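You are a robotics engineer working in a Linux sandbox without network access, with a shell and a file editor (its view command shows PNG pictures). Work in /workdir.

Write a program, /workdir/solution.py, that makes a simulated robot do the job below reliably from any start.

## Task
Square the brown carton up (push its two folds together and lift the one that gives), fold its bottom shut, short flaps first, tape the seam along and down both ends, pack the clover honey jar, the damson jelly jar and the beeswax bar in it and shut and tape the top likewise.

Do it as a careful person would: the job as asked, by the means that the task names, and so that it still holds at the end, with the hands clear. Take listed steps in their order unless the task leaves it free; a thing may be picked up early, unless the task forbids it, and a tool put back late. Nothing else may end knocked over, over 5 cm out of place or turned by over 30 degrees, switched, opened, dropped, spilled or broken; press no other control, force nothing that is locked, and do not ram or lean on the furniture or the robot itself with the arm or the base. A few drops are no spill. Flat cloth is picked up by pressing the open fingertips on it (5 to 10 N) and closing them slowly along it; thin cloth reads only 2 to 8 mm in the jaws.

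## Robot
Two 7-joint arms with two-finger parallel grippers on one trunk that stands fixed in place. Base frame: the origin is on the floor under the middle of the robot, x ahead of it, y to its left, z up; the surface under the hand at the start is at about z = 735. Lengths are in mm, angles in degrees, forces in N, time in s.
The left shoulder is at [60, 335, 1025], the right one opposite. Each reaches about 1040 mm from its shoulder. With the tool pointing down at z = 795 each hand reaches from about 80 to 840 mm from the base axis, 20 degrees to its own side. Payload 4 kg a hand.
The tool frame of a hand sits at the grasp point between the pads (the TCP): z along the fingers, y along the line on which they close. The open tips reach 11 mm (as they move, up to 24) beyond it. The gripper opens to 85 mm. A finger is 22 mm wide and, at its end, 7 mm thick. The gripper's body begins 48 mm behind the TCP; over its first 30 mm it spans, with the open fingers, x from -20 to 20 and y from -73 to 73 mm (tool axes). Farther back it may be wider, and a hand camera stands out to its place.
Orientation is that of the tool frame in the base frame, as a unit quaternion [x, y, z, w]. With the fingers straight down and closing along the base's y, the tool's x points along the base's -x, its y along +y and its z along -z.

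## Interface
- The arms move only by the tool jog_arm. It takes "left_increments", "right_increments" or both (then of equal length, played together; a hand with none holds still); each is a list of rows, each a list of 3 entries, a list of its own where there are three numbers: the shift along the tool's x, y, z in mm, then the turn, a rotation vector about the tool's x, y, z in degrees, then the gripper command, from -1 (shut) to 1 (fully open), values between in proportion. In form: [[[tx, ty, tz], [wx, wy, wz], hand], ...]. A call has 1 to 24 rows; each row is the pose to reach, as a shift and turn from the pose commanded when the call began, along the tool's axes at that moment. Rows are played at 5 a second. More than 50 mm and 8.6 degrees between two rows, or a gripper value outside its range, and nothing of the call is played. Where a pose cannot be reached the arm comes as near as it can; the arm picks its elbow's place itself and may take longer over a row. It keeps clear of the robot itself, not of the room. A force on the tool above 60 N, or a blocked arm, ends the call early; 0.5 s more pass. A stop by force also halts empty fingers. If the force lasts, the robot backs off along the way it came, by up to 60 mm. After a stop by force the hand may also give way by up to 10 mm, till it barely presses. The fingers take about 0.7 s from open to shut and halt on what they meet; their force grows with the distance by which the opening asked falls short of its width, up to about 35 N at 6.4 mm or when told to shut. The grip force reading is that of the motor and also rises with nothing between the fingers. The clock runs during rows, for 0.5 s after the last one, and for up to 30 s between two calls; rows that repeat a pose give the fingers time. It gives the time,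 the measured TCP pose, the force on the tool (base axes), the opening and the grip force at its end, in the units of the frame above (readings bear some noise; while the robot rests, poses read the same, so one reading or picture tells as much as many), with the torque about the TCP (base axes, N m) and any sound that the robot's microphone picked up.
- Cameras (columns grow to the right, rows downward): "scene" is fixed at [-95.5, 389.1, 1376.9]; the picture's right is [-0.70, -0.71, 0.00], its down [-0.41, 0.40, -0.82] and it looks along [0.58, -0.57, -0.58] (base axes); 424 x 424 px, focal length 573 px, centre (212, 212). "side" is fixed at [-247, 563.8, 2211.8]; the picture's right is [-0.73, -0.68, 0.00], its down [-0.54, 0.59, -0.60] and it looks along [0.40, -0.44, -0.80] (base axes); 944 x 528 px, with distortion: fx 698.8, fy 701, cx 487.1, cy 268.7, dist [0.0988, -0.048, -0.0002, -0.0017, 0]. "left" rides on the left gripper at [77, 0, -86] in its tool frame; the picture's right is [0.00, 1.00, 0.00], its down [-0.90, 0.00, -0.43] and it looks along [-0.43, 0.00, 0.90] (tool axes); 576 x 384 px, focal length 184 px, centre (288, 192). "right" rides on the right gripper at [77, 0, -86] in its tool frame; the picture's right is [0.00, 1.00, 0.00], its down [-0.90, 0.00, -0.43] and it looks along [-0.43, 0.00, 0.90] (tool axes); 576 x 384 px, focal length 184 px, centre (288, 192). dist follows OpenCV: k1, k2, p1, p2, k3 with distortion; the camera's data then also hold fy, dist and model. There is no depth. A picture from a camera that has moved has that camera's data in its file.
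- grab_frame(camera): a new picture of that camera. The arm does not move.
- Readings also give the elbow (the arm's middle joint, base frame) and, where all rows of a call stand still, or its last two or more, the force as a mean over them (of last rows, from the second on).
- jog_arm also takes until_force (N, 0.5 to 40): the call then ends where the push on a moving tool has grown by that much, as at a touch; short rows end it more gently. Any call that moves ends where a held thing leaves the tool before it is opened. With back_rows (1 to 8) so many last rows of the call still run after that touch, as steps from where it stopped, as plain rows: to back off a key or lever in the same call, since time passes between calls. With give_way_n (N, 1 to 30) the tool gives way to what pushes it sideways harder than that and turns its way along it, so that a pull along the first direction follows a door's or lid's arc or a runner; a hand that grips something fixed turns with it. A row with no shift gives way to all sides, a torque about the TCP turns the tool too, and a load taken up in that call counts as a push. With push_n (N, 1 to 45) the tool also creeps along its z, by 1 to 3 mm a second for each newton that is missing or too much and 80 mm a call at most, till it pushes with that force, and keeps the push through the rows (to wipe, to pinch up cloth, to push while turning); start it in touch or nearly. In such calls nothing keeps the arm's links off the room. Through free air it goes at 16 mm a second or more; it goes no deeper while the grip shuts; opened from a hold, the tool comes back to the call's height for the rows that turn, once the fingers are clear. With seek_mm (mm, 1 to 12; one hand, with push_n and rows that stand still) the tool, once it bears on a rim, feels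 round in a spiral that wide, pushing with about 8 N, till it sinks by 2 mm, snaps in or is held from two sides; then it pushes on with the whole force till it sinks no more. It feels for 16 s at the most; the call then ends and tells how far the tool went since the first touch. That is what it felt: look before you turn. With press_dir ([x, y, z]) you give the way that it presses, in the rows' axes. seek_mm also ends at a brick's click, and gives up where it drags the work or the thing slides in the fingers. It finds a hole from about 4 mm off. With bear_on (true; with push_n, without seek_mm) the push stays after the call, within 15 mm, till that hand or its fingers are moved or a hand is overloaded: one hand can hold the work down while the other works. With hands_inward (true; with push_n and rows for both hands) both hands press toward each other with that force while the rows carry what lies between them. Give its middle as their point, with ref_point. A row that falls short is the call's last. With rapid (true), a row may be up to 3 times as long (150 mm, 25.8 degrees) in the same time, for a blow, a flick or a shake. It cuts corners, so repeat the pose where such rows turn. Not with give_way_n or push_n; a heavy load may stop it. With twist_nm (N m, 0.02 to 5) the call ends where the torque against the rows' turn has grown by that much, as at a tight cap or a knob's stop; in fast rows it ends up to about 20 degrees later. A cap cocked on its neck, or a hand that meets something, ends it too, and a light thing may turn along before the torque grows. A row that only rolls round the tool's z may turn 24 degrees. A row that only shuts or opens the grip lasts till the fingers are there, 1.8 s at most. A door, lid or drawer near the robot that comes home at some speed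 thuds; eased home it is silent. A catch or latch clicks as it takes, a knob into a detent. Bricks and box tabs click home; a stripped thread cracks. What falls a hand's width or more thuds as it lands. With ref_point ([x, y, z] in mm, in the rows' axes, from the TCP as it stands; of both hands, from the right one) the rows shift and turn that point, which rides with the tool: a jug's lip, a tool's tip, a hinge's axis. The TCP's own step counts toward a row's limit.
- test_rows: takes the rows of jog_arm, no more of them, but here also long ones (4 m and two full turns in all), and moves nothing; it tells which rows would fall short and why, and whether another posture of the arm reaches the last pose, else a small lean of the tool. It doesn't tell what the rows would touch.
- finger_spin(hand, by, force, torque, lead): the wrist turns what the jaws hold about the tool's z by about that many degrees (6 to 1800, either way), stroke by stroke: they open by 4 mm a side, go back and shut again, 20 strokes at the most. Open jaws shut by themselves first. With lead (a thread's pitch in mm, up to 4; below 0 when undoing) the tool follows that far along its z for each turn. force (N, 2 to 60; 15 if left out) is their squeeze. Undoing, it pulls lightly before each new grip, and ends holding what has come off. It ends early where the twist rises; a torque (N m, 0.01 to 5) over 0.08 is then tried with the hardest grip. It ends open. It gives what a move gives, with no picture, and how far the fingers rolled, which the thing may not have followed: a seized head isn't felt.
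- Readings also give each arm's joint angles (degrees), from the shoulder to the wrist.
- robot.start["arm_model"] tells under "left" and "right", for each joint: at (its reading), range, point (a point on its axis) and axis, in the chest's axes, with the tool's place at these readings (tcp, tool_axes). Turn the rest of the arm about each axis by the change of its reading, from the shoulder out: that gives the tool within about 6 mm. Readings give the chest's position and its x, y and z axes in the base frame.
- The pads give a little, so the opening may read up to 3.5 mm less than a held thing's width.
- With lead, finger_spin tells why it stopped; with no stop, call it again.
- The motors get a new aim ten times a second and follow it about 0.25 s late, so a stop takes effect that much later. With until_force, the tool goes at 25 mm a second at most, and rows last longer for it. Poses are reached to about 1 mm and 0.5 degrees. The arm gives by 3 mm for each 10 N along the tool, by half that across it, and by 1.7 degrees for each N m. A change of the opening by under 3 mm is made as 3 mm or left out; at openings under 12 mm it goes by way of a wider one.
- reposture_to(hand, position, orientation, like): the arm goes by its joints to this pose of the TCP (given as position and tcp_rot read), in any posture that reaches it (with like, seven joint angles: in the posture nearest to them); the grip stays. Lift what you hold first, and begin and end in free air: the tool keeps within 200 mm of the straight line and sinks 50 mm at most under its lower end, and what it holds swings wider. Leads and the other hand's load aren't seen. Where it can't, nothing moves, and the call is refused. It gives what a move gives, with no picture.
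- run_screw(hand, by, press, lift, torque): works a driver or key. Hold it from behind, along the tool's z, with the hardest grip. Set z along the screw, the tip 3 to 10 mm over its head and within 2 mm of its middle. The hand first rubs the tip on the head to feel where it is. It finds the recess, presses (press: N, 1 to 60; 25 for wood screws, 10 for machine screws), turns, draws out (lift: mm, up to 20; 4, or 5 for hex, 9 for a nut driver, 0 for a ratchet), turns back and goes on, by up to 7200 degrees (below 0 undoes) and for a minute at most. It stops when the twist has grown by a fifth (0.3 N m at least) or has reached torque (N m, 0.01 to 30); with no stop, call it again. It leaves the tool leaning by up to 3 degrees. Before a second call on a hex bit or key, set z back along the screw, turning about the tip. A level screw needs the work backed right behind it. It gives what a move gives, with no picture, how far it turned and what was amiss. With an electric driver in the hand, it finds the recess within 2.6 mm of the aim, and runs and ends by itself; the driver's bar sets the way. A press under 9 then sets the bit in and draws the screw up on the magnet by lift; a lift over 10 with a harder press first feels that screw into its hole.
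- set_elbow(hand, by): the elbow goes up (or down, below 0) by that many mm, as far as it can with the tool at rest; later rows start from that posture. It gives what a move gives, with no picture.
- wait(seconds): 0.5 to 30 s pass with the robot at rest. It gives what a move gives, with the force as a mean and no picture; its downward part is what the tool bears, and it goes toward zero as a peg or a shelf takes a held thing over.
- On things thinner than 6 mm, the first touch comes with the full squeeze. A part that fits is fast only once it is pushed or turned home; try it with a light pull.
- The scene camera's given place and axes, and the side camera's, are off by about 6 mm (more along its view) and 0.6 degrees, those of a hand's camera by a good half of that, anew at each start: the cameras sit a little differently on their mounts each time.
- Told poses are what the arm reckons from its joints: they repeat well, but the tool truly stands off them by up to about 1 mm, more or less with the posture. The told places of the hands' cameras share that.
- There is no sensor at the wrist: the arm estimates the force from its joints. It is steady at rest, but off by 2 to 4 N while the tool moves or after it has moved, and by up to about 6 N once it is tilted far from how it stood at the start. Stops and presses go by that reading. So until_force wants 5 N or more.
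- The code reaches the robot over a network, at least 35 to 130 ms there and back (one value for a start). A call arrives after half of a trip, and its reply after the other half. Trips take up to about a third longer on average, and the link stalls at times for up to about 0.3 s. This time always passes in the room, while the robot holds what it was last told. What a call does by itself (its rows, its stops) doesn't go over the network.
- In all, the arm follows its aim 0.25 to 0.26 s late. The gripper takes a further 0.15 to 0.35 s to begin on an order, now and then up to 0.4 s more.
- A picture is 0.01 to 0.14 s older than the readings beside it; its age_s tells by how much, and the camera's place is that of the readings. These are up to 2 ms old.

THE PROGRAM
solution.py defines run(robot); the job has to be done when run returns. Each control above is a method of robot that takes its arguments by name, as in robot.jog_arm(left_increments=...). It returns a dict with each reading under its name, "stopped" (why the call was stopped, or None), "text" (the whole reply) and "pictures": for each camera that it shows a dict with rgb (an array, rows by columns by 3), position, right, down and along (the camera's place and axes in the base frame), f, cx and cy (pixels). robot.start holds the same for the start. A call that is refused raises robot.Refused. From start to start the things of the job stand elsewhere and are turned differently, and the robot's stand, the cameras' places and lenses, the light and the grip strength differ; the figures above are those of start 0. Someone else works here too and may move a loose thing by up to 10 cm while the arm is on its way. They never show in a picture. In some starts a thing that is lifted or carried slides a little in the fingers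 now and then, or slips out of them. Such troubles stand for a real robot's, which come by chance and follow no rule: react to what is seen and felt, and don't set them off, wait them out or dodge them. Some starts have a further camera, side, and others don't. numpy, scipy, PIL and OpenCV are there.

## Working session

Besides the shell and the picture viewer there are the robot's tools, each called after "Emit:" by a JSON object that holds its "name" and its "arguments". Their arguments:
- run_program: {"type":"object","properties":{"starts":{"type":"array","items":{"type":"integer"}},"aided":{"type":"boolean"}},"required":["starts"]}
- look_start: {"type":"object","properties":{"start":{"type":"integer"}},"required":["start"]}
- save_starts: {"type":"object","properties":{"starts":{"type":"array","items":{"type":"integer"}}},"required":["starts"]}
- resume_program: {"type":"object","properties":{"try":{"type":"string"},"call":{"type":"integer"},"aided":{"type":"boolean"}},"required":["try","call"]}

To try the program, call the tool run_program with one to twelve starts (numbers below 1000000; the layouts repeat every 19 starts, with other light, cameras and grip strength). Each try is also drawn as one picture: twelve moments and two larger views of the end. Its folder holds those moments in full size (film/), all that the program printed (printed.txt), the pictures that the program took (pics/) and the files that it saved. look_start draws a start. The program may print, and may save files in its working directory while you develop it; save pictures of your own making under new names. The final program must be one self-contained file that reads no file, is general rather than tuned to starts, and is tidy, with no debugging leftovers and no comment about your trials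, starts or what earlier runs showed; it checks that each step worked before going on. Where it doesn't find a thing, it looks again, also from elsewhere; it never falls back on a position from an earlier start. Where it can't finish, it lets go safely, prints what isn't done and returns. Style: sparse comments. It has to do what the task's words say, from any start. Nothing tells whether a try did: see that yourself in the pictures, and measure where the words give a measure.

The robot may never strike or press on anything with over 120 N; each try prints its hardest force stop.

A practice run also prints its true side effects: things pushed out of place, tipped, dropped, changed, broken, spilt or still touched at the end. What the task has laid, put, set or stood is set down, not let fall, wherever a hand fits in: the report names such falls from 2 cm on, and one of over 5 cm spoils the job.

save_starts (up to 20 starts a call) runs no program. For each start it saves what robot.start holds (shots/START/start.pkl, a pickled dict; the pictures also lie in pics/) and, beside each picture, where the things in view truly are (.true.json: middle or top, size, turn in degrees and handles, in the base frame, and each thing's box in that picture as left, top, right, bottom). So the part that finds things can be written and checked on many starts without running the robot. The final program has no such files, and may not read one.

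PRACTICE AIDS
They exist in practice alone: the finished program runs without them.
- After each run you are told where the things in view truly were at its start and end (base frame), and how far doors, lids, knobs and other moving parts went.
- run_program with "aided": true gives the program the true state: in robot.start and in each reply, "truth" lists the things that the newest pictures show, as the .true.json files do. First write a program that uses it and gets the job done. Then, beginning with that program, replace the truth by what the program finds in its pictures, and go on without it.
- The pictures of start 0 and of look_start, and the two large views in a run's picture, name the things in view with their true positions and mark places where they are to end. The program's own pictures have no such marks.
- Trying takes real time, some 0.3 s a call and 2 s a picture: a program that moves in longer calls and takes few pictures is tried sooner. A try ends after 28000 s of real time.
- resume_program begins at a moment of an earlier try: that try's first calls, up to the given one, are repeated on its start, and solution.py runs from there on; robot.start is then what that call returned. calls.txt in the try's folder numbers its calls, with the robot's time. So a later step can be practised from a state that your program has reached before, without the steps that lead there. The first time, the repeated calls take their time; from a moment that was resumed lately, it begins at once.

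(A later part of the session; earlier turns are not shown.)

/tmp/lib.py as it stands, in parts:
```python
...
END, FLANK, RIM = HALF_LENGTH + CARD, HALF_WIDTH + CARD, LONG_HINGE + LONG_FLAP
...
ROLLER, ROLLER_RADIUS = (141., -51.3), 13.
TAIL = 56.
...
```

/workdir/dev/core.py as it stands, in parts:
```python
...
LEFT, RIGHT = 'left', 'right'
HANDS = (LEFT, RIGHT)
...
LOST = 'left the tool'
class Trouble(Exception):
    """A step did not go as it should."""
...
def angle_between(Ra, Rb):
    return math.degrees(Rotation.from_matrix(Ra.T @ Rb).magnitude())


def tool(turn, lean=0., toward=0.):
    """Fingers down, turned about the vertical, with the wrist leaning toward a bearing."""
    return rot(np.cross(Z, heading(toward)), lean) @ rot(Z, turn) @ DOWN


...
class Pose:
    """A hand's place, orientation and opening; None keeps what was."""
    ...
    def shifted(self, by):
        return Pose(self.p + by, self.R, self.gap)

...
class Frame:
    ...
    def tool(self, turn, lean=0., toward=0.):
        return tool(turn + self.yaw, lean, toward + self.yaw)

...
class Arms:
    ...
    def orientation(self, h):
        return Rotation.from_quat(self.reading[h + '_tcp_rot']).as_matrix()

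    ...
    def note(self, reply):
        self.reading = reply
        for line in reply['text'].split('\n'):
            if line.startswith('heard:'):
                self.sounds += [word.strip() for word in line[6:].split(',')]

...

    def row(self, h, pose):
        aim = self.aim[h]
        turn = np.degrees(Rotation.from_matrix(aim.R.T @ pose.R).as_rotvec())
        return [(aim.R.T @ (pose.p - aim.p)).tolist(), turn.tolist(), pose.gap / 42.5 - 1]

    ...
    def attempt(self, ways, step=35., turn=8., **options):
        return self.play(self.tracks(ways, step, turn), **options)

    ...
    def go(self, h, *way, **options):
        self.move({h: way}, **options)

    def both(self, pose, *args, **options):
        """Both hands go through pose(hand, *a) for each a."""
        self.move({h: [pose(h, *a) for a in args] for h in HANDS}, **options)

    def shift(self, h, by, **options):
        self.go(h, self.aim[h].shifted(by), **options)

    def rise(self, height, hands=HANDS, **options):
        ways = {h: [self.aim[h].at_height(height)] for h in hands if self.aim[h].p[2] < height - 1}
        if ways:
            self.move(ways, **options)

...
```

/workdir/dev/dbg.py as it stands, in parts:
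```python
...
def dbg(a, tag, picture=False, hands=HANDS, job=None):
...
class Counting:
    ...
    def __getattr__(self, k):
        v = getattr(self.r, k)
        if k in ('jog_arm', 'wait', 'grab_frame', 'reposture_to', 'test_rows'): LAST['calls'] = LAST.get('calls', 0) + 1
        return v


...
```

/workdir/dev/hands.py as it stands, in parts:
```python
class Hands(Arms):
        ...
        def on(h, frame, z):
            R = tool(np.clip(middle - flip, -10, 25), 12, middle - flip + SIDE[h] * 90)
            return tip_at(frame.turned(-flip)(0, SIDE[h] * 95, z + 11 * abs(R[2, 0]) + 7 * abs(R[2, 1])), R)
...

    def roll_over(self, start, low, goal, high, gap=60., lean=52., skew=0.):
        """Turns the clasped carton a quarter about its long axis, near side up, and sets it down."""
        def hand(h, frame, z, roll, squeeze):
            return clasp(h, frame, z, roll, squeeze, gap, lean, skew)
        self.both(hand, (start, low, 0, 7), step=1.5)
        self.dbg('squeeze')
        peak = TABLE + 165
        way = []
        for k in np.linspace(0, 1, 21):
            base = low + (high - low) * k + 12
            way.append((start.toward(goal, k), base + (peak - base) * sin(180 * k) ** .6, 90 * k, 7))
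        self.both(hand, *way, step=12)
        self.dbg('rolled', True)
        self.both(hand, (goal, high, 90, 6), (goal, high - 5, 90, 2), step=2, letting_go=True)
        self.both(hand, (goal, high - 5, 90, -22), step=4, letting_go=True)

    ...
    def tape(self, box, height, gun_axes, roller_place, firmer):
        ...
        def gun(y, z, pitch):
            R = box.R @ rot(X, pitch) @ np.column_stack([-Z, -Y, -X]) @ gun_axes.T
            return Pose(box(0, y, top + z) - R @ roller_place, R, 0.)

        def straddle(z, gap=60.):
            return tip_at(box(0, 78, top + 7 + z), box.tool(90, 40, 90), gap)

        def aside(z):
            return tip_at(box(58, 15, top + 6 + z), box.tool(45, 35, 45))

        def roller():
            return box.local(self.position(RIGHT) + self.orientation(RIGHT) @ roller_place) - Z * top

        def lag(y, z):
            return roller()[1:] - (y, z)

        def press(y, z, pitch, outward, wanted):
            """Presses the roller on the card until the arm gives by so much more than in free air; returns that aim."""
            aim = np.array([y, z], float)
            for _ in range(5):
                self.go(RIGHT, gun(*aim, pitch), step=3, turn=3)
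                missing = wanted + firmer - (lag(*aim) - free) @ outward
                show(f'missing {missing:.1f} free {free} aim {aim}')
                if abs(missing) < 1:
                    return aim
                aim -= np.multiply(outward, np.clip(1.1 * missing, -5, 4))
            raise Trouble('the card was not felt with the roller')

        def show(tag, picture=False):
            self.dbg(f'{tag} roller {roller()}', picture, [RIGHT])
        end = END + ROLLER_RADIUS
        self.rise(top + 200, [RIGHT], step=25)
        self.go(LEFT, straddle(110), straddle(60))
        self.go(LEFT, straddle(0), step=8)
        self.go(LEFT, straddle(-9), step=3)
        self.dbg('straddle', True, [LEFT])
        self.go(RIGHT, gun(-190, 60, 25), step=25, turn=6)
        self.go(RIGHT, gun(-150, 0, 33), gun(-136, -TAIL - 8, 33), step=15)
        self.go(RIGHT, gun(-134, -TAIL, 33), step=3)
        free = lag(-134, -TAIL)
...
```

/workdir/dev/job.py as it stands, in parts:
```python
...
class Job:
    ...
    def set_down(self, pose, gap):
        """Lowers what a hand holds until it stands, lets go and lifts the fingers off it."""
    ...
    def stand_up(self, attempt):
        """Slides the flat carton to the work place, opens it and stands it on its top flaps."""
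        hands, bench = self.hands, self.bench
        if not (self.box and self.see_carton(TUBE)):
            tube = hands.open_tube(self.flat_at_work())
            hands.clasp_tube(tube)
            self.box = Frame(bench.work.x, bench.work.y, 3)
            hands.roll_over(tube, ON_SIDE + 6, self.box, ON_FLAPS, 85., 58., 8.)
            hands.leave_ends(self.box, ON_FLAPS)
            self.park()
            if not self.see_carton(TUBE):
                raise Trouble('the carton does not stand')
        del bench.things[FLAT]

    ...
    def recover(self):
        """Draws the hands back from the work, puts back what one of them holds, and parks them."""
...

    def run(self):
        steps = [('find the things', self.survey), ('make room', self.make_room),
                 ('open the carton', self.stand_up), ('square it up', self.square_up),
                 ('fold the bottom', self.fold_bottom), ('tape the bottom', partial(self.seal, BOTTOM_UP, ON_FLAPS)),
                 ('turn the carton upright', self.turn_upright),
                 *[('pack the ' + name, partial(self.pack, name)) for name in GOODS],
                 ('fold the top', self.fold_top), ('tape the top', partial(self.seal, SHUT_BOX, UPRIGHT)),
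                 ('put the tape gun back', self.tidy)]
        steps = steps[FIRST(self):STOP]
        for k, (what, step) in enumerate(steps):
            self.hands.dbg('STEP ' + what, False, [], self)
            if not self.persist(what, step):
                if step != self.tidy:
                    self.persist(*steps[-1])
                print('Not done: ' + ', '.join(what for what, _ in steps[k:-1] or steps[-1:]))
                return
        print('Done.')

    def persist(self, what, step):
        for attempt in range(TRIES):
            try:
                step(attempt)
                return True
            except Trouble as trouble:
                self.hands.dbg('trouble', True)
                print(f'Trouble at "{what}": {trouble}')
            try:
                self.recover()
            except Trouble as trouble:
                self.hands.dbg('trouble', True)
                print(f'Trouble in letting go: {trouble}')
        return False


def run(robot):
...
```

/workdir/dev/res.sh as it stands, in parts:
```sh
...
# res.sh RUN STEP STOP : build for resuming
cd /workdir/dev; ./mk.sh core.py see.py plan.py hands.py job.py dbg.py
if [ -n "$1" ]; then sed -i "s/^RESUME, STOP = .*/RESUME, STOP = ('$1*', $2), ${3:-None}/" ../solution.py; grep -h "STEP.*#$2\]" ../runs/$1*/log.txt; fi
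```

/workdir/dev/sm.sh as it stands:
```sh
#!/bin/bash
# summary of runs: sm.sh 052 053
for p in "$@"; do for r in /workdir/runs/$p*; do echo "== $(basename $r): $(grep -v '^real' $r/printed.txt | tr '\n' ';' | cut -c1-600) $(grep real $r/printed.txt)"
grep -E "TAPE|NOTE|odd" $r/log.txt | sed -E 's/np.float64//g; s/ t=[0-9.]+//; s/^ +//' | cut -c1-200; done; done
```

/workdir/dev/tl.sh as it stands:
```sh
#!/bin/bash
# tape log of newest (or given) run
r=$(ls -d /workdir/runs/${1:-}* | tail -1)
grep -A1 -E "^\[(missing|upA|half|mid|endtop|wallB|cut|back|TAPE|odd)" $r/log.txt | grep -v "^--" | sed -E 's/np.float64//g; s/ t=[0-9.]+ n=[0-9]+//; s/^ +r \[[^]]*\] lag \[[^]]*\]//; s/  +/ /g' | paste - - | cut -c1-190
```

```bash
cd /workdir/runs; awk '/STEP turn the carton/,0' 053_start12/log.txt | grep -v "^  File\|^    " | cut -c1-230 | head -40; for r in 052_start15 053_start14 053_start2 053_start9; do echo == $r; grep -A2 -E "^\[(squeeze|rolled)" $r/log.txt | grep -v "^--" | sed -E 's/ T \[[^]]*\]//; s/  +/ /g; s/^ ([lr]) \[[^]]*\]/\1/; s/( -?[0-9]+){7}$//' | paste - - - | cut -c1-170; done
```

```text
[STEP turn the carton upright #6] t=435.1 n=185
   ST24 bbf=90 btf=1 fbf=90 ftf=1 lbf=91 ltf=0 lw=87 rbf=90 | box [ 448.5 -203.   861. ] 28.6 | brown [379, -237, 861] -62 90 | clover [313, 308, 768] 173 0 | damson [414, 241, 768] -74 0 | beeswax [520, 132, 747] 82 0
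   find carton 449.1 -203.4 28.3 sk -2.0 fits 0.89 seen 1.00 folds [90. 90.]
[squeeze] t=450.9 n=192
   l [377.2 -92.1 864.9] lag [-1.5  3.7 -0.2] F [-3.1 12.6  4.3] T [-0.3  0.4 -0.5] 61.2 72 62 -12 132 -54 -95 72
   r [ 503.4 -328.6  865.5] lag [ 3.4 -7.1  0.4] F [ 5.4 -9.4 -0.3] T [-0.1 -0.   0.3] 60.8 -75 102 -85 93 23 61 165
[trouble] t=452.6 n=193
   l [377.3 -91.2 871.9] lag [0. 0. 0.] F [1.3 3.8 1.8] T [-0.2  0.5 -0.5] 59.7 71 60 -13 132 -54 -95 73
   r [ 504.1 -328.9  874.4] lag [0. 0. 0.] F [ 1.3 -2.5 -1.6] T [ 0.2 -0.1  0.4] 60.1 -75 102 -86 93 22 61 164
   ST25 bbf=90 btf=1 fbf=90 ftf=1 lbf=91 ltf=0 lw=87 rbf=90 rtf=-0 | box [ 451.5 -204.   868.5] 28.6 | brown [382, -238, 867] -62 89 | clover [313, 308, 768] 173 0 | damson [414, 241, 768] -74 0 | beeswax [520, 132, 747] 82 0
ist
<run_path>.Trouble: stopped in row 1 (right hand): the held thing left the tool; the commanded pose is now the measured one

[odd] t=471.6 n=201
   l [ 469.1  129.7 1065.9] lag [-0.9 -0.3  0.9] F [1.2 1.6 2. ] T [-0.3  0.1 -0. ] 85.0 67 30 70 80 -28 89 91
[parked] t=479.7 n=205
   l [ 469.7  130.6 1065.1] lag [-0.3  0.6  0.1] F [1.6 1.3 2.4] T [-0.2  0.3  0. ] 85.0 12 22 -22 77 8 82 57
   r [ 469.7 -469.8 1064.9] lag [-0.3  0.2 -0.1] F [ 1.5 -0.3  1.2] T [-0.   0.4  0.1] 85.0 -55 26 -56 81 21 84 89
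   ST26 bbf=90 btf=1 fbf=90 ftf=1 lbf=90 ltf=0 lw=87 rbf=90 rtf=-0 | box [ 450. -203.  861.] 28.4 | brown [381, -237, 861] -62 90 | clover [313, 308, 768] 173 0 | damson [414, 241, 768] -74 0 | beeswax [520, 132, 747] 82 0
   find carton 450.9 -203.5 28.2 sk -2.0 fits 0.88 seen 1.00 folds [90. 90.]
   ST27 bbf=90 btf=1 fbf=90 ftf=1 lbf=90 ltf=0 lw=87 rbf=90 rtf=-0 | box [ 450. -203.  861.] 28.4 | brown [381, -237, 861] -62 90 | clover [313, 308, 768] 173 0 | damson [414, 241, 768] -74 0 | beeswax [520, 132, 747] 82 0
   find carton 450.7 -203.5 28.3 sk -2.0 fits 0.88 seen 1.00 folds [90. 90.]
[squeeze] t=497.9 n=215
   l [378.8 -91.6 864.9] lag [-1.5  4.2 -0.2] F [-4.5 13.4  2.9] T [-0.4  0.5 -0.6] 60.8 71 62 -13 132 -54 -96 72
   r [ 505.  -328.2  865.8] lag [ 3.4 -6.6  0.7] F [ 4.6 -9.4  0.1] T [-0.   0.1  0.2] 61.2 -74 102 -84 92 22 61 165
[trouble] t=499.8 n=216
   l [383.  -93.5 890.8] lag [0. 0. 0.] F [1.2 6.7 1.4] T [-0.4  0.3 -0.6] 60.1 63 51 -17 136 -46 -85 70
   r [ 500.8 -337.4  891.3] lag [0. 0. 0.] F [ 0.2 -2.4 -0.5] T [-0.3 -0.   0.1] 51.1 -74 91 -83 95 19 60 153
   ST28 bbf=90 btf=1 fbf=90 ftf=1 lbf=90 ltf=0 lw=87 rbf=90 | box [ 452.5 -210.   886.5] 26.8 | brown [384, -241, 902] -63 102 | clover [313, 308, 768] 173 0 | damson [414, 241, 768] -74 0 | beeswax [520, 132, 747] 82 0 | red [502
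sist
<run_path>.Trouble: stopped in row 4 (left hand): the held thing left the tool; the commanded pose is now the measured one

[odd] t=518.4 n=224
   l [ 470.   128.8 1065.6] lag [ 0.  -1.2  0.6] F [1.6 1.7 0. ] T [-0.2  0.2  0. ] 85.0 67 31 70 80 -29 89 90
[parked] t=526.5 n=228
   l [ 470.2  129.9 1064.8] lag [ 0.2 -0.1 -0.2] F [0.7 2.4 2.1] T [-0.3  0.1  0.1] 85.0 12 22 -22 78 8 82 57
   r [ 469.8 -470.  1065.4] lag [-0.2  0.   0.4] F [ 0.8 -0.1  0.3] T [-0.1  0.1 -0. ] 85.0 -54 26 -56 81 21 84 90
   ST29 bbf=90 btf=1 fbf=90 lbf=90 ltf=0 lw=87 rbf=90 | box [ 443.5 -212.   861. ] 29.8 | brown [375, -248, 861] -60 90 | clover [313, 308, 768] 173 0 | damson [414, 241, 768] -74 0 | beeswax [520, 132, 747] 82 0 | red [502, -620,
   find tape gun 503.3 -620.5 24.9 sk 0.0 fits 0.99 seen 1.00
   ST30 bbf=90 btf=1 fbf=90 lbf=90 ltf=0 lw=87 rbf=90 | box [ 443.5 -212.   861. ] 29.8 | brown [375, -248, 861] -60 90 | clover [313, 308, 768] 173 0 | damson [414, 241, 768] -74 0 | beeswax [520, 132, 747] 82 0 | red [502, -620,
== 052_start15
[squeeze] t=224.3 n=115	l lag [ 1.3 5.2 -0.5] F [ 0.6 12.6 2.3] 86.4	r lag [ 1.3 -6.9 1.3] F [ 1.2 -9.9 1.3] 85.7
[rolled] t=229.7 n=116	l lag [ 0.7 5. -1.8] F [-0.9 12.6 1. ] 85.7	r lag [ 1.6 -6.5 0.7] F [ 1.1 -13. 0.2] 85.7
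[squeeze] t=519.3 n=226	l lag [-0.8 4.5 -0.4] F [-5.1 9.7 0.5] 60.9	r lag [ 4.2 -6.9 0.4] F [ 7. -7.7 -0.2] 60.9
[rolled] t=524.8 n=227	l lag [-0.8 4.7 -1.2] F [-2. 12.3 1.6] 60.9	r lag [ 2.2 -6.7 0.1] F [ 2.3 -11.8 -1.9] 61.2
[squeeze] t=551.9 n=239	l lag [1.7 5.3 1.2] F [-0.2 12.8 1.1] 61.2	r lag [ 1.9 -7.8 -0.4] F [ 4. -9.8 -1. ] 61.2
[rolled] t=559.0 n=241	l lag [-1.1 5.7 -0.8] F [-1. 11.9 -0.2] 61.2	r lag [ 1. -6.3 0.5] F [ 3.1 -11. 0.7] 61.5
== 053_start14
[squeeze] t=210.6 n=107	l lag [ 0.7 5.7 -0.7] F [ 3. 15. 4.4] 86.3	r lag [ 1.7 -8.1 1.5] F [ -1.1 -12.2 1. ] 85.6
[rolled] t=215.9 n=108	l lag [ 1.3 5.3 -1.4] F [ 0.2 11.7 -0.6] 86.0	r lag [ 1.6 -7.2 1.4] F [ 1.3 -12.1 1. ] 85.6
[squeeze] t=505.2 n=220	l lag [-1.7 5.1 -0.6] F [-6.6 8.8 -2.4] 60.8	r lag [ 4. -7.4 0.6] F [ 5.7 -10.8 -1.1] 60.8
[rolled] t=510.6 n=221	l lag [-1.6 5.6 -1. ] F [-2.5 12.4 1.2] 60.4	r lag [ 1.1 -6.8 -0.5] F [ 3.3 -10.1 0.1] 61.2
[squeeze] t=538.6 n=233	l lag [0.9 5.4 0.8] F [ 1.2 13.4 3.2] 61.2	r lag [ 2. -8.6 -0.9] F [ 1. -13.6 -1. ] 61.2
[rolled] t=545.5 n=235	l lag [-1.6 5.8 -2.4] F [-1.3 12.9 0.4] 60.8	r lag [ 1.2 -6.9 0.2] F [ 3.7 -12.7 1.6] 61.2
== 053_start2
[squeeze] t=201.2 n=112	l lag [0.8 4. 1.4] F [-1.9 17. 5.9] 86.1	r lag [ 1.5 -8.3 1.5] F [ 1.3 -13.2 5.8] 85.8
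[rolled] t=206.6 n=113	l lag [-0.2 3.9 -1. ] F [-3.8 13.1 1.1] 86.1	r lag [ 0.7 -8. 0.1] F [ 3. -13.7 0.5] 85.8
[squeeze] t=498.8 n=225	l lag [-2.1 4.5 -0.6] F [-3.6 10.5 0.8] 60.9	r lag [ 4.4 -6.6 1. ] F [ 6.5 -9.8 0.3] 60.9
[rolled] t=504.2 n=226	l lag [-1.5 5.3 -1.3] F [-4.5 12.9 1.5] 60.9	r lag [ 2.5 -6.7 0.1] F [ 3.1 -11.7 -1. ] 60.9
[squeeze] t=533.6 n=238	l lag [1.4 5.3 0.6] F [-2.1 12.3 4.4] 61.2	r lag [ 2.7 -7.8 -0.6] F [ 2.1 -11.9 -0.3] 61.2
[rolled] t=540.4 n=240	l lag [-1.4 6. -2.2] F [-4.1 12.6 -0.9] 60.9	r lag [ 1.8 -7.1 -0.1] F [ 2.5 -12.3 1.3] 61.2
== 053_start9
[squeeze] t=268.8 n=132	l lag [ 0.5 5.2 -1.2] F [-1.5 12.2 2. ] 86.4	r lag [ 1. -7.2 1.7] F [ -3.5 -10.2 2.1] 85.7
[rolled] t=274.2 n=133	l lag [-0.3 4.5 -1.9] F [ 0.9 10.3 -2.3] 86.0	r lag [ 0.7 -7.8 0.6] F [ -1.6 -12.7 -0.4] 85.7
[squeeze] t=570.7 n=245	l lag [-2. 4.2 -1. ] F [-7. 9. 1.8] 60.5	r lag [ 4. -7.3 0.5] F [ 1.4 -10.9 2. ] 60.5
[rolled] t=576.1 n=246	l lag [-2.2 5.1 -1.5] F [-3. 11. -1.6] 60.5	r lag [ 2.7 -6.8 -0.4] F [ 0.2 -13.7 -0.9] 60.8
[squeeze] t=603.6 n=258	l lag [0.7 5.2 0.2] F [-2.3 13.1 4. ] 60.8	r lag [ 2.4 -8.2 -0.8] F [ -2.7 -12.8 1.8] 60.8
[rolled] t=610.4 n=260	l lag [-1.1 5.7 -2.2] F [-3.3 11.6 -3.1] 60.8	r lag [ 1.6 -7.1 -0. ] F [ 2.1 -15.6 1. ] 60.8
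```

```bash
cd /workdir/runs; grep -n "left the tool" -r */calls.txt | cut -c1-260 | tail -20
```

```text
(no output)
```

```bash
cd /workdir/runs/053_start12; ls | grep -v "^d0\|^step"; sed -n '190,196p;214,219p' calls.txt | cut -c1-250; grep -A2 -E "^\[(gripped|set|squeeze|rolled)" log.txt | grep -v "^--\|find\|ST" | cut -c1-150 | head -40
```

```text
calls.txt
film
film.png
log.txt
pics
printed.txt
solution.py
190 446.8 s jog_arm
191 448.5 s jog_arm
192 450.9 s jog_arm
193 452.6 s jog_arm
194 452.7 s grab_frame
195 454.3 s jog_arm
196 455.7 s jog_arm
214 495.4 s jog_arm
215 497.9 s jog_arm
216 499.8 s jog_arm
217 499.9 s grab_frame
218 501.9 s jog_arm
219 503.4 s jog_arm
[gripped] t=48.5 n=32
   r [ 476.3 -480.6  764. ] lag [-0.1  0.3  0. ] F [ 0.8 -0.6  1.1] T [0.2 0.2 0.2] 21.8 -37 45 -25 106 30 36 18
[set] t=53.9 n=35
   r [ 467.8 -654.4  764.2] lag [ 0.4 -0.1  1.2] F [ 0.7 -0.5  0.5] T [ 0.1 -0.1  0.2] 21.8 -55 52 -27 90 29 46 41
[parked] t=62.4 n=39
[squeeze] t=148.9 n=76
   l [435.3 -74.  820.4] lag [ 0.9  4.9 -0.9] F [ 0.3 15.2  3.2] T [ 0.   0.4 -0.4] 86.6 -1 88 -42 134 30 -81 131
   r [ 441.3 -329.3  822.9] lag [ 1.  -7.1  1.6] F [  0.4 -11.    0. ] T [ 0.2 -0.2  0.3] 85.4 -97 112 -76 117 39 38 155
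[rolled] t=154.3 n=77
   l [440.6 -78.2 869.7] lag [ 0.2  5.2 -1.4] F [ 0.3 13.6  0.3] T [-0.1  0.  -0.3] 86.2 -17 67 -60 107 -22 16 84
   r [ 454.  -333.6  888. ] lag [ 0.8 -7.2  0.9] F [  1.8 -11.9   0.8] T [-0.2 -0.1  0. ] 85.4 -62 71 -64 88 5 75 89
[gripped] t=301.6 n=129
   r [ 470.6 -654.6  764.4] lag [ 0.7 -0.6  0.4] F [ 0.9 -1.2 -0.6] T [-0.1  0.1  0.5] 21.8 -80 58 -27 101 -46 32 131
[straddle] t=313.3 n=134
[set] t=402.7 n=166
   r [ 470.2 -653.8  764.9] lag [0.3 0.2 1.9] F [-1.1 -2.7 -0.7] T [ 0.1 -0.8  0.5] 22.6 -98 76 -62 101 31 27 67
[parked] t=416.8 n=172
[squeeze] t=450.9 n=192
   l [377.2 -92.1 864.9] lag [-1.5  3.7 -0.2] F [-3.1 12.6  4.3] T [-0.3  0.4 -0.5] 61.2 72 62 -12 132 -54 -95 72
   r [ 503.4 -328.6  865.5] lag [ 3.4 -7.1  0.4] F [ 5.4 -9.4 -0.3] T [-0.1 -0.   0.3] 60.8 -75 102 -85 93 23 61 165
[squeeze] t=497.9 n=215
   l [378.8 -91.6 864.9] lag [-1.5  4.2 -0.2] F [-4.5 13.4  2.9] T [-0.4  0.5 -0.6] 60.8 71 62 -13 132 -54 -96 72
   r [ 505.  -328.2  865.8] lag [ 3.4 -6.6  0.7] F [ 4.6 -9.4  0.1] T [-0.   0.1  0.2] 61.2 -74 102 -84 92 22 61 165
[gripped] t=545.5 n=240
   r [ 470.7 -654.4  764.2] lag [-0.1  0.4  0.2] F [ 1.  -0.1  1.1] T [-0.1  0.2  0.1] 21.8 -54 52 -26 89 29 46 41
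[set] t=550.7 n=243
   r [ 476.2 -481.7  764.2] lag [-0.2 -0.8  1.2] F [ 0.3 -1.2 -0.2] T [ 0.2 -0.   0.2] 21.8 -37 44 -24 106 29 35 20
[parked] t=559.2 n=247
```

```bash
cd /workdir/dev; cat mont.py crop.py; python - <<'EOF'
from PIL import Image
a=[Image.open(f'/workdir/runs/053_start12/{n}_trouble.png').crop((100,130,380,400)).resize((700,675),Image.LANCZOS) for n in ('d025','d028')]
im=Image.new('RGB',(1400,675)); im.paste(a[0],(0,0)); im.paste(a[1],(700,0)); im.save('/workdir/v/a.png')
EOF
```

```text
import sys, glob, cv2, numpy as np, os
run = sorted(glob.glob('/workdir/runs/*'))[-1] if sys.argv[1]=='-' else glob.glob('/workdir/runs/'+sys.argv[1]+'*')[0]
cols=int(sys.argv[2]); w=int(sys.argv[3])
fs=[]
for a in sys.argv[4:]: fs+=sorted(glob.glob(f'{run}/{a}.png'), key=(lambda f: f) if '/' in a else os.path.getmtime)
ims=[]
for f in fs:
    im=cv2.imread(f)
    if im.shape[1]==944: im=im[40:460,250:720]
    im=cv2.resize(im,(w,int(im.shape[0]*w/im.shape[1])),interpolation=cv2.INTER_CUBIC if w>im.shape[1] else cv2.INTER_AREA)
    cv2.putText(im,os.path.basename(f)[:-4],(4,16),0,.55,(0,255,255),2); ims.append(im)
rows=[]
for i in range(0,len(ims),cols):
    r=ims[i:i+cols]; h=max(x.shape[0] for x in r)
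    r=[np.pad(x,((0,h-x.shape[0]),(0,0),(0,0))) for x in r]; r+= [np.zeros_like(r[0])]*(cols-len(r))
    rows.append(np.hstack(r))
cv2.imwrite('/workdir/v/a.png',np.vstack(rows)); print(run,len(ims))
import sys,glob,cv2,numpy as np
run=glob.glob(f'/workdir/runs/{sys.argv[1]}*')[0]; cols=int(sys.argv[2]); k=float(sys.argv[3]); ims=[]
for a in sys.argv[4:]:
    n,*b=a.split(':'); im=cv2.imread(glob.glob(f'{run}/d{int(n):03d}_*.png')[0])
    x0,x1,y0,y1=map(int,b[0].split(',')) if b else (140,436,0,230)
    im=cv2.resize(im[y0:y1,x0:x1],None,fx=k,fy=k,interpolation=cv2.INTER_CUBIC); cv2.putText(im,n,(4,16),0,.55,(0,255,255),2); ims.append(im)
H,W=max(i.shape[0] for i in ims),max(i.shape[1] for i in ims)
ims=[np.pad(i,((0,H-i.shape[0]),(0,W-i.shape[1]),(0,0))) for i in ims]
while len(ims)%cols: ims.append(ims[0]*0)
cv2.imwrite('/workdir/v/a.png',np.vstack([np.hstack(ims[k:k+cols]) for k in range(0,len(ims),cols)]))
```

View /workdir/v/a.png

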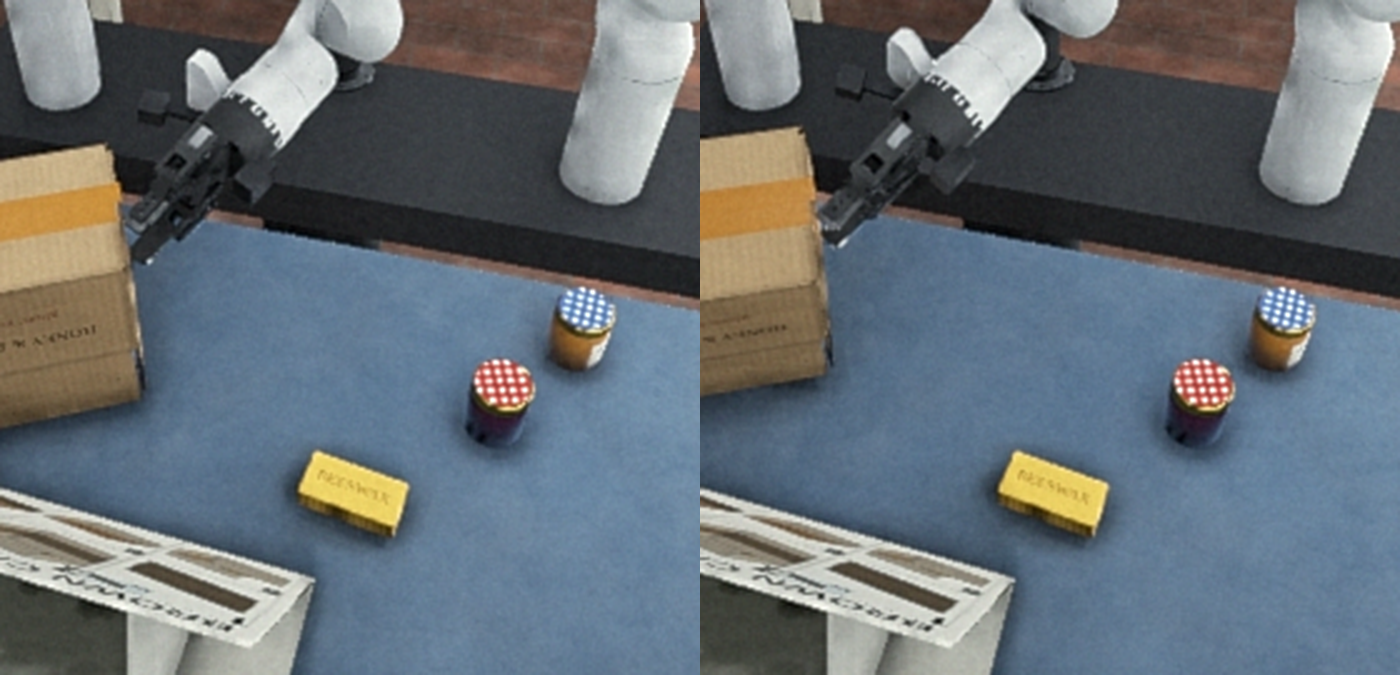

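```bash
cd /workdir/dev; python - <<'EOF'
import re
def sub(f,a,b):
    s=open(f).read(); assert s.count(a)==1,(f,a,s.count(a)); open(f,'w').write(s.replace(a,b))
sub('core.py','''    def row(self, h, pose):''','''    def lower_elbow(self, h, height):
        self.note(self.robot.set_elbow(hand=h, by=min(-50., height - self.reading[h + '_elbow'][2])))

    def row(self, h, pose):''')
sub('hands.py','''    def roll_over(self, start, low, goal, high, gap=60., lean=52., skew=0.):''','''    def roll_over(self, start, low, goal, high, gap=60., lean=52., skew=0., firm=9.):''')
sub('hands.py','''        self.both(hand, (start, low, 0, 7), step=1.5)
''','''        self.both(hand, (start, low, 0, firm), step=1.5, letting_go=True)
''')
sub('hands.py','''90 * k, 7))
        self.both(hand, *way, step=12)
''','''90 * k, firm))
        # A fingertip that lifts off stops the call and slackens the clasp: clasp again and go on.
        for again in range(6):
            stopped = self.attempt({h: [hand(h, *row) for row in way] for h in HANDS}, step=12)
            if not stopped:
                break
            self.dbg('rollstop ' + stopped)
            if LOST not in stopped or again == 5:
                raise Trouble(stopped)
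            way = way[np.argmin([angle_between(hand(LEFT, *row).R, self.orientation(LEFT)) for row in way]):]
''')
sub('job.py','ON_FLAPS, 85., 58., 8.)','ON_FLAPS, 85., 58., 8., 7.)')
s=open('hands.py').read()
i=s.index("        end = END + ROLLER_RADIUS\n")
s=s[:i]+'''
        def roll_up():
            self.go(RIGHT, gun(-190, 60, 25), step=25, turn=6)
            self.go(RIGHT, gun(-150, 0, 33), gun(-136, -TAIL - 8, 33), step=15)
            self.go(RIGHT, gun(-134, -TAIL, 33), step=3)
            free = lag(-134, -TAIL)
            wall, _ = press(-touching, -TAIL, 33, (-1, 0), 6.5, free)
            self.go(RIGHT, gun(wall, -12, 33), step=5)
            show('upA')
            self.go(RIGHT, gun(wall, 14, 33), gun(-112, 15, 20), gun(-108, 11, 12), step=3, turn=3)
            return press(-100, 7.5, 6, (0, 1), 5., free)[1]

        def roll_along(level):
            self.go(RIGHT, gun(-70, level, -3), gun(-25, level, -6), step=7, turn=3)
            show('half', True)
            self.go(LEFT, straddle(-4, 68), straddle(40, 68), step=6, letting_go=True)
            self.go(LEFT, aside(40).shifted(box.R @ (20, 60, 0)), aside(20))
            self.go(LEFT, aside(-10), step=4)
            self.go(RIGHT, gun(40, level, -12), step=7, turn=3)
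            show('mid')
            # Left to itself, the elbow would now swing back over the shoulder toward the trunk.
            self.lower_elbow(RIGHT, 1315)
            show('elbow')
            self.go(RIGHT, gun(105, level, -20), step=7, turn=3)
            show('endtop')
            self.go(RIGHT, gun(120, level + 1, -20), gun(127, level, -22), gun(131, 6, -28), step=3, turn=3)

        def roll_down():
            self.go(RIGHT, gun(131, 5, -52), gun(131, 2, -52), gun(131, -1, -52), turn=4)
            wall, _ = press(touching, -7, -52, (1, 0), 6., lag(131, -1))
            self.go(RIGHT, gun(wall, -TAIL, -52), step=5)
            show('wallB', True)
            heard = len(self.sounds)
            for pitch in (-40, -34, -28, -22):
                if 'snap' not in self.sounds[heard:]:
                    self.go(RIGHT, gun(wall, -TAIL, pitch), turn=2)
                    show(f'cut{pitch}')
            self.go(RIGHT, gun(160, -TAIL, -35), gun(170, 40, -25), step=12)

        def withdraw():
            _, y, z = roller()
            if z < 30:
                self.shift(RIGHT, box.R @ (0, 35 * np.sign(y) * (abs(y) > END), 0), step=12)
                self.shift(RIGHT, Z * (80 - z), step=12)
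            self.shift(LEFT, Z * 70, step=15, letting_go=True)
            self.go(LEFT, Pose(box(60, 250, top + 220), box.tool(90, 20, 90)))
            self.go(RIGHT, gun(np.clip(y, -190, 100), 80, 0), gun(-190, 80, 10), step=25, turn=6)
            show('back')
        touching = END + ROLLER_RADIUS - 7
        self.rise(top + 200, [RIGHT], step=25)
        self.go(LEFT, straddle(110), straddle(60))
        self.go(LEFT, straddle(0), step=8)
        self.go(LEFT, straddle(-9), step=3)
        self.dbg('straddle', True, [LEFT])
        try:
            roll_along(roll_up())
            roll_down()
        finally:
            withdraw()
'''
s=s.replace("def press(y, z, pitch, outward, wanted):","def press(y, z, pitch, outward, wanted, free):")
open('hands.py','w').write(s)
sub('job.py','''            try:
                self.recover()
            except Trouble as trouble:
                self.hands.dbg('trouble', True)
                print(f'Trouble in letting go: {trouble}')
        return False
''','''            if not self.recovered():
                break
        return False
''')
sub('job.py','''    def run(self):''','''    def recovered(self):
        """Whether the hands got clear and empty; if not, what is held is at least set down where it is."""
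        for last_resort in (False, False, True):
            try:
                if last_resort and self.held:
                    name, pose = self.held
                    self.set_down(pose, pose.gap)
                self.recover()
                return True
            except Trouble as trouble:
                self.hands.dbg('trouble', True)
                print(f'Trouble in letting go: {trouble}')
        return False

    def run(self):''')
sub('job.py','''                if step != self.tidy:
''','''                if step != self.tidy and not self.held:
''')
sub('dbg.py',"'reposture_to', 'test_rows')","'reposture_to', 'test_rows', 'set_elbow')")
EOF
sed -i 's/(missing|upA|half|mid|/(missing|upA|half|mid|elbow|/' tl.sh; sed -i 's/"TAPE|NOTE|odd"/"TAPE|NOTE|odd|rollstop"/' sm.sh
./res.sh
```

```text
(no output)
```

Emit:
{"name": "run_program", "arguments": {"starts": [2,12,0], "aided": true}}

```text
start 2: the program ran to its end; ended at 988 s after 458 calls; force stops 0; side effects: none; picture: runs/054_start2/film.png
truly, at the start (base frame, mm): brown carton middle [393.0, -129.0, 737.0], turned -93.0 degrees; clover honey jar middle [236.0, -46.0, 768.0], turned 11.0 degrees; brown carton inside top [348.0, -126.0, 813.0], turned -93.0 degrees; damson jelly jar middle [311.0, 73.0, 768.0], turned 42.0 degrees; beeswax bar middle [600.0, 133.0, 747.0], turned 35.0 degrees; brown carton back top flap middle [473.0, -284.0, 746.0], turned to 0.0 degrees (shut 90.0, open 0.0); brown carton back wall middle [384.0, -279.0, 746.0], turned to 178.0 degrees (shut 90.0, open 0.0); carton leaflet middle [692.0, -204.0, 868.0], turned -105.0 degrees; brown carton right wall middle [382.0, -314.0, 739.0], turned to 2.0 degrees (shut 90.0, open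 0.0); brown carton front top flap middle [481.0, -134.0, 737.0], turned to 0.0 degrees (shut 90.0, open 0.0); brown carton back bottom flap middle [296.0, -274.0, 746.0], turned to 0.0 degrees (shut 90.0, open 0.0); brown carton right bottom flap middle [297.0, -309.0, 739.0], turned to -0.0 degrees (shut 90.0, open 0.0); brown carton left top flap middle [479.0, -99.0, 743.0], turned to 0.0 degrees (shut 90.0, open 0.0); brown carton left wall middle [395.0, -94.0, 743.0], turned to 2.0 degrees (shut 90.0, open 0.0); brown carton front bottom flap middle [304.0, -124.0, 737.0], turned to 0.0 degrees (shut 90.0, open 0.0); brown carton left bottom flap middle [310.0, -89.0, 743.0], turned to 0.0 degrees (shut 90.0, open 0.0)
truly, at the end (base frame, mm): brown carton middle [474.0, -178.0, 787.0], turned -67.0 degrees; clover honey jar middle [375.0, -143.0, 775.0], turned 18.0 degrees; damson jelly jar middle [432.0, -280.0, 775.0], turned 64.0 degrees; beeswax bar middle [403.0, -210.0, 754.0], turned 112.0 degrees; brown carton right top flap middle [432.0, -279.0, 834.0], turned to 90.0 degrees (shut 90.0, open 0.0); red tape gun middle [494.0, -567.0, 764.0], turned 4.0 degrees; brown carton right wall middle [448.0, -314.0, 787.0], turned to 87.5 degrees (shut 90.0, open 0.0); brown carton back top flap middle [370.0, -228.0, 838.0], turned to 90.3 degrees (shut 90.0, open 0.0); brown carton front top flap middle [439.0, -192.0, 838.0], turned to 90.3 degrees (shut 90.0, open 0.0); brown carton left top flap middle [378.0, -142.0, 834.0], turned to 90.0 degrees (shut 90.0, open 0.0); brown carton right bottom flap middle [432.0, -279.0, 740.0], turned to 89.7 degrees (shut 90.0, open 0.0); brown carton left wall middle [361.0, -107.0, 787.0], turned to 87.5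 degrees (shut 90.0, open 0.0); brown carton back wall middle [335.0, -243.0, 787.0], turned to 92.5 degrees (shut 90.0, open 0.0); brown carton back bottom flap middle [370.0, -228.0, 737.0], turned to 90.0 degrees (shut 90.0, open 0.0); carton leaflet middle [692.0, -204.0, 868.0], turned -105.0 degrees; brown carton front bottom flap middle [439.0, -192.0, 737.0], turned to 90.0 degrees (shut 90.0, open 0.0)
truly, parts that move: brown carton back top flap turns from 90 (shut) to 0 (open) degrees: 0 at the start, -0.1 to 90.3 on the way, 90.3 at the end; brown carton back wall turns from 90 (shut) to 0 (open) degrees: 178 at the start, 47 to 178 on the way, 92.5 at the end; brown carton right wall turns from 90 (shut) to 0 (open) degrees: 2 at the start, 2 to 133 on the way, 87.5 at the end; brown carton front top flap turns from 90 (shut) to 0 (open) degrees: 0 at the start, 0 to 90.9 on the way, 90.3 at the end; brown carton back bottom flap turns from 90 (shut) to 0 (open) degrees: 0 at the start, 0 to 90.3 on the way, 90 at the end; brown carton right bottom flap turns from 90 (shut) to 0 (open) degrees: -0 at the start, -0 to 149.3 on the way, 89.7 at the end; brown carton left top flap turns from 90 (shut) to 0 (open) degrees: 0 at the start, 0 to 110.3 on the way, 90 at the end; brown carton left wall turns from 90 (shut) to 0 (open) degrees: 2 at the start, 2 to 133 on the way, 87.5 at the end
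Done.
real 1119

start 12: the program ran to its end; ended at 967 s after 433 calls; force stops 0; side effects: none; picture: runs/054_start12/film.png
truly, at the start (base frame, mm): brown carton middle [343.0, 0.0, 737.0], turned -69.0 degrees; clover honey jar middle [313.0, 308.0, 768.0], turned 173.0 degrees; brown carton inside top [302.0, -17.0, 813.0], turned -69.0 degrees; damson jelly jar middle [414.0, 241.0, 768.0], turned -74.0 degrees; beeswax bar middle [520.0, 132.0, 747.0], turned 82.0 degrees; brown carton back top flap middle [480.0, -108.0, 746.0], turned to 0.0 degrees (shut 90.0, open 0.0); brown carton back wall middle [397.0, -140.0, 746.0], turned to 178.0 degrees (shut 90.0, open 0.0); carton leaflet middle [684.0, -97.0, 868.0], turned -92.0 degrees; brown carton front top flap middle [426.0, 31.0, 737.0], turned to 0.0 degrees (shut 90.0, open 0.0); brown carton back bottom flap middle [314.0, -172.0, 746.0], turned to 0.0 degrees (shut 90.0, open 0.0); brown carton left top flap middle [410.0, 63.0, 743.0], turned to 0.0 degrees (shut 90.0, open 0.0); brown carton left wall middle [331.0, 32.0, 743.0], turned to 2.0 degrees (shut 90.0, open 0.0); brown carton front bottom flap middle [261.0, -32.0, 737.0], turned to 0.0 degrees (shut 90.0, open 0.0); brown carton left bottom flap middle [252.0, 2.0, 743.0], turned to 0.0 degrees (shut 90.0, open 0.0); red tape gun middle [508.0, -447.0, 764.0], turned 24.0 degrees
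truly, at the end (base frame, mm): brown carton middle [514.0, -174.0, 787.0], turned -67.0 degrees; brown carton inside top [444.0, -204.0, 743.0], turned -67.0 degrees; beeswax bar middle [444.0, -208.0, 754.0], turned 113.0 degrees; brown carton right top flap middle [472.0, -276.0, 834.0], turned to 90.0 degrees (shut 90.0, open 0.0); red tape gun middle [508.0, -448.0, 764.0], turned 24.0 degrees; brown carton right wall middle [488.0, -310.0, 787.0], turned to 87.5 degrees (shut 90.0, open 0.0); brown carton back top flap middle [411.0, -225.0, 838.0], turned to 90.3 degrees (shut 90.0, open 0.0); brown carton left top flap middle [418.0, -139.0, 834.0], turned to 90.0 degrees (shut 90.0, open 0.0); brown carton front top flap middle [479.0, -189.0, 838.0], turned to 90.3 degrees (shut 90.0, open 0.0); brown carton left wall middle [401.0, -104.0, 787.0], turned to 87.5 degrees (shut 90.0, open 0.0); brown carton back wall middle [375.0, -240.0, 787.0], turned to 92.5 degrees (shut 90.0, open 0.0); carton leaflet middle [685.0, -96.0, 868.0], turned -92.0 degrees; brown carton back bottom flap middle [411.0, -225.0, 737.0], turned to 90.0 degrees (shut 90.0, open 0.0); brown carton left bottom flap middle [418.0, -139.0, 740.0], turned to 89.7 degrees (shut 90.0, open 0.0); brown carton front bottom flap middle [479.0, -189.0, 737.0], turned to 90.0 degrees (shut 90.0, open 0.0)
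truly, parts that move: brown carton back top flap turns from 90 (shut) to 0 (open) degrees: 0 at the start, -0.6 to 90.3 on the way, 90.3 at the end; brown carton back wall turns from 90 (shut) to 0 (open) degrees: 178 at the start, 47.6 to 178 on the way, 92.5 at the end; brown carton front top flap turns from 90 (shut) to 0 (open) degrees: 0 at the start, 0 to 90.9 on the way, 90.3 at the end; brown carton back bottom flap turns from 90 (shut) to 0 (open) degrees: 0 at the start, 0 to 90.3 on the way, 90 at the end; brown carton left top flap turns from 90 (shut) to 0 (open) degrees: 0 at the start, 0 to 110.7 on the way, 90 at the end; brown carton left wall turns from 90 (shut) to 0 (open) degrees: 2 at the start, 2 to 132.4 on the way, 87.5 at the end; brown carton front bottom flap turns from 90 (shut) to 0 (open) degrees: 0 at the start, 0 to 90.3 on the way, 90 at the end; brown carton left bottom flap turns from 90 (shut) to 0 (open) degrees: 0 at the start, -0.2 to 149 on the way, 89.7 at the end
Trouble at "pack the beeswax bar": the beeswax bar is not at its place in the carton
Done.
real 1100

start 0: the program ran to its end; ended at 1065 s after 488 calls; force stops 0; side effects: none; picture: runs/054_start0/film.png
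truly, at the start (base frame, mm): brown carton middle [499.0, -106.0, 737.0], turned -100.0 degrees; clover honey jar middle [410.0, 66.0, 768.0], turned 76.0 degrees; brown carton inside top [455.0, -98.0, 813.0], turned -100.0 degrees; damson jelly jar middle [304.0, 23.0, 768.0], turned 44.0 degrees; beeswax bar middle [659.0, 30.0, 747.0], turned 131.0 degrees; brown carton back wall middle [473.0, -254.0, 746.0], turned to 178.0 degrees (shut 90.0, open 0.0); brown carton back top flap middle [560.0, -269.0, 746.0], turned to 0.0 degrees (shut 90.0, open 0.0); brown carton back bottom flap middle [385.0, -238.0, 746.0], turned to 0.0 degrees (shut 90.0, open 0.0); brown carton right bottom flap middle [383.0, -273.0, 739.0], turned to -0.0 degrees (shut 90.0, open 0.0); carton leaflet middle [738.0, -299.0, 868.0], turned -90.0 degrees; brown carton front top flap middle [586.0, -121.0, 737.0], turned to 0.0 degrees (shut 90.0, open 0.0); brown carton left wall middle [505.0, -71.0, 743.0], turned to 2.0 degrees (shut 90.0, open 0.0); brown carton left top flap middle [589.0, -86.0, 743.0], turned to 0.0 degrees (shut 90.0, open 0.0); brown carton front bottom flap middle [411.0, -90.0, 737.0], turned to 0.0 degrees (shut 90.0, open 0.0); brown carton left bottom flap middle [421.0, -57.0, 743.0], turned to 0.0 degrees (shut 90.0, open 0.0)
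truly, at the end (base frame, mm): brown carton middle [507.0, -178.0, 787.0], turned -67.0 degrees; clover honey jar middle [408.0, -145.0, 775.0], turned 85.0 degrees; brown carton inside top [436.0, -208.0, 743.0], turned -67.0 degrees; damson jelly jar middle [466.0, -281.0, 775.0], turned 99.0 degrees; beeswax bar middle [437.0, -213.0, 754.0], turned 113.0 degrees; brown carton right top flap middle [465.0, -280.0, 834.0], turned to 90.0 degrees (shut 90.0, open 0.0); brown carton right wall middle [481.0, -314.0, 787.0], turned to 87.5 degrees (shut 90.0, open 0.0); red tape gun middle [455.0, -591.0, 764.0], turned 3.0 degrees; brown carton back top flap middle [403.0, -229.0, 838.0], turned to 90.3 degrees (shut 90.0, open 0.0); brown carton front top flap middle [472.0, -193.0, 838.0], turned to 90.3 degrees (shut 90.0, open 0.0); brown carton left top flap middle [410.0, -143.0, 834.0], turned to 90.0 degrees (shut 90.0, open 0.0); brown carton back wall middle [368.0, -244.0, 787.0], turned to 92.5 degrees (shut 90.0, open 0.0); brown carton left wall middle [394.0, -108.0, 787.0], turned to 87.5 degrees (shut 90.0, open 0.0); carton leaflet middle [738.0, -299.0, 868.0], turned -90.0 degrees; brown carton back bottom flap middle [403.0, -229.0, 737.0], turned to 90.0 degrees (shut 90.0, open 0.0); brown carton left bottom flap middle [410.0, -143.0, 740.0], turned to 89.7 degrees (shut 90.0, open 0.0)
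truly, parts that move: brown carton back wall turns from 90 (shut) to 0 (open) degrees: 178 at the start, 47.2 to 178 on the way, 92.5 at the end; brown carton back top flap turns from 90 (shut) to 0 (open) degrees: 0 at the start, -0.2 to 90.3 on the way, 90.3 at the end; brown carton back bottom flap turns from 90 (shut) to 0 (open) degrees: 0 at the start, 0 to 90.3 on the way, 90 at the end; brown carton right bottom flap turns from 90 (shut) to 0 (open) degrees: -0 at the start, -0.3 to 149.4 on the way, 89.7 at the end; brown carton front top flap turns from 90 (shut) to 0 (open) degrees: 0 at the start, 0 to 90.8 on the way, 90.3 at the end; brown carton left wall turns from 90 (shut) to 0 (open) degrees: 2 at the start, 2 to 132.8 on the way, 87.5 at the end; brown carton left top flap turns from 90 (shut) to 0 (open) degrees: 0 at the start, 0 to 110 on the way, 90 at the end; brown carton front bottom flap turns from 90 (shut) to 0 (open) degrees: 0 at the start, -0.1 to 90.3 on the way, 90 at the end
Trouble at "pack the beeswax bar": stopped in row 6 (left hand): the held thing left the tool; the commanded pose is now the measured one
Done.
real 1234
```

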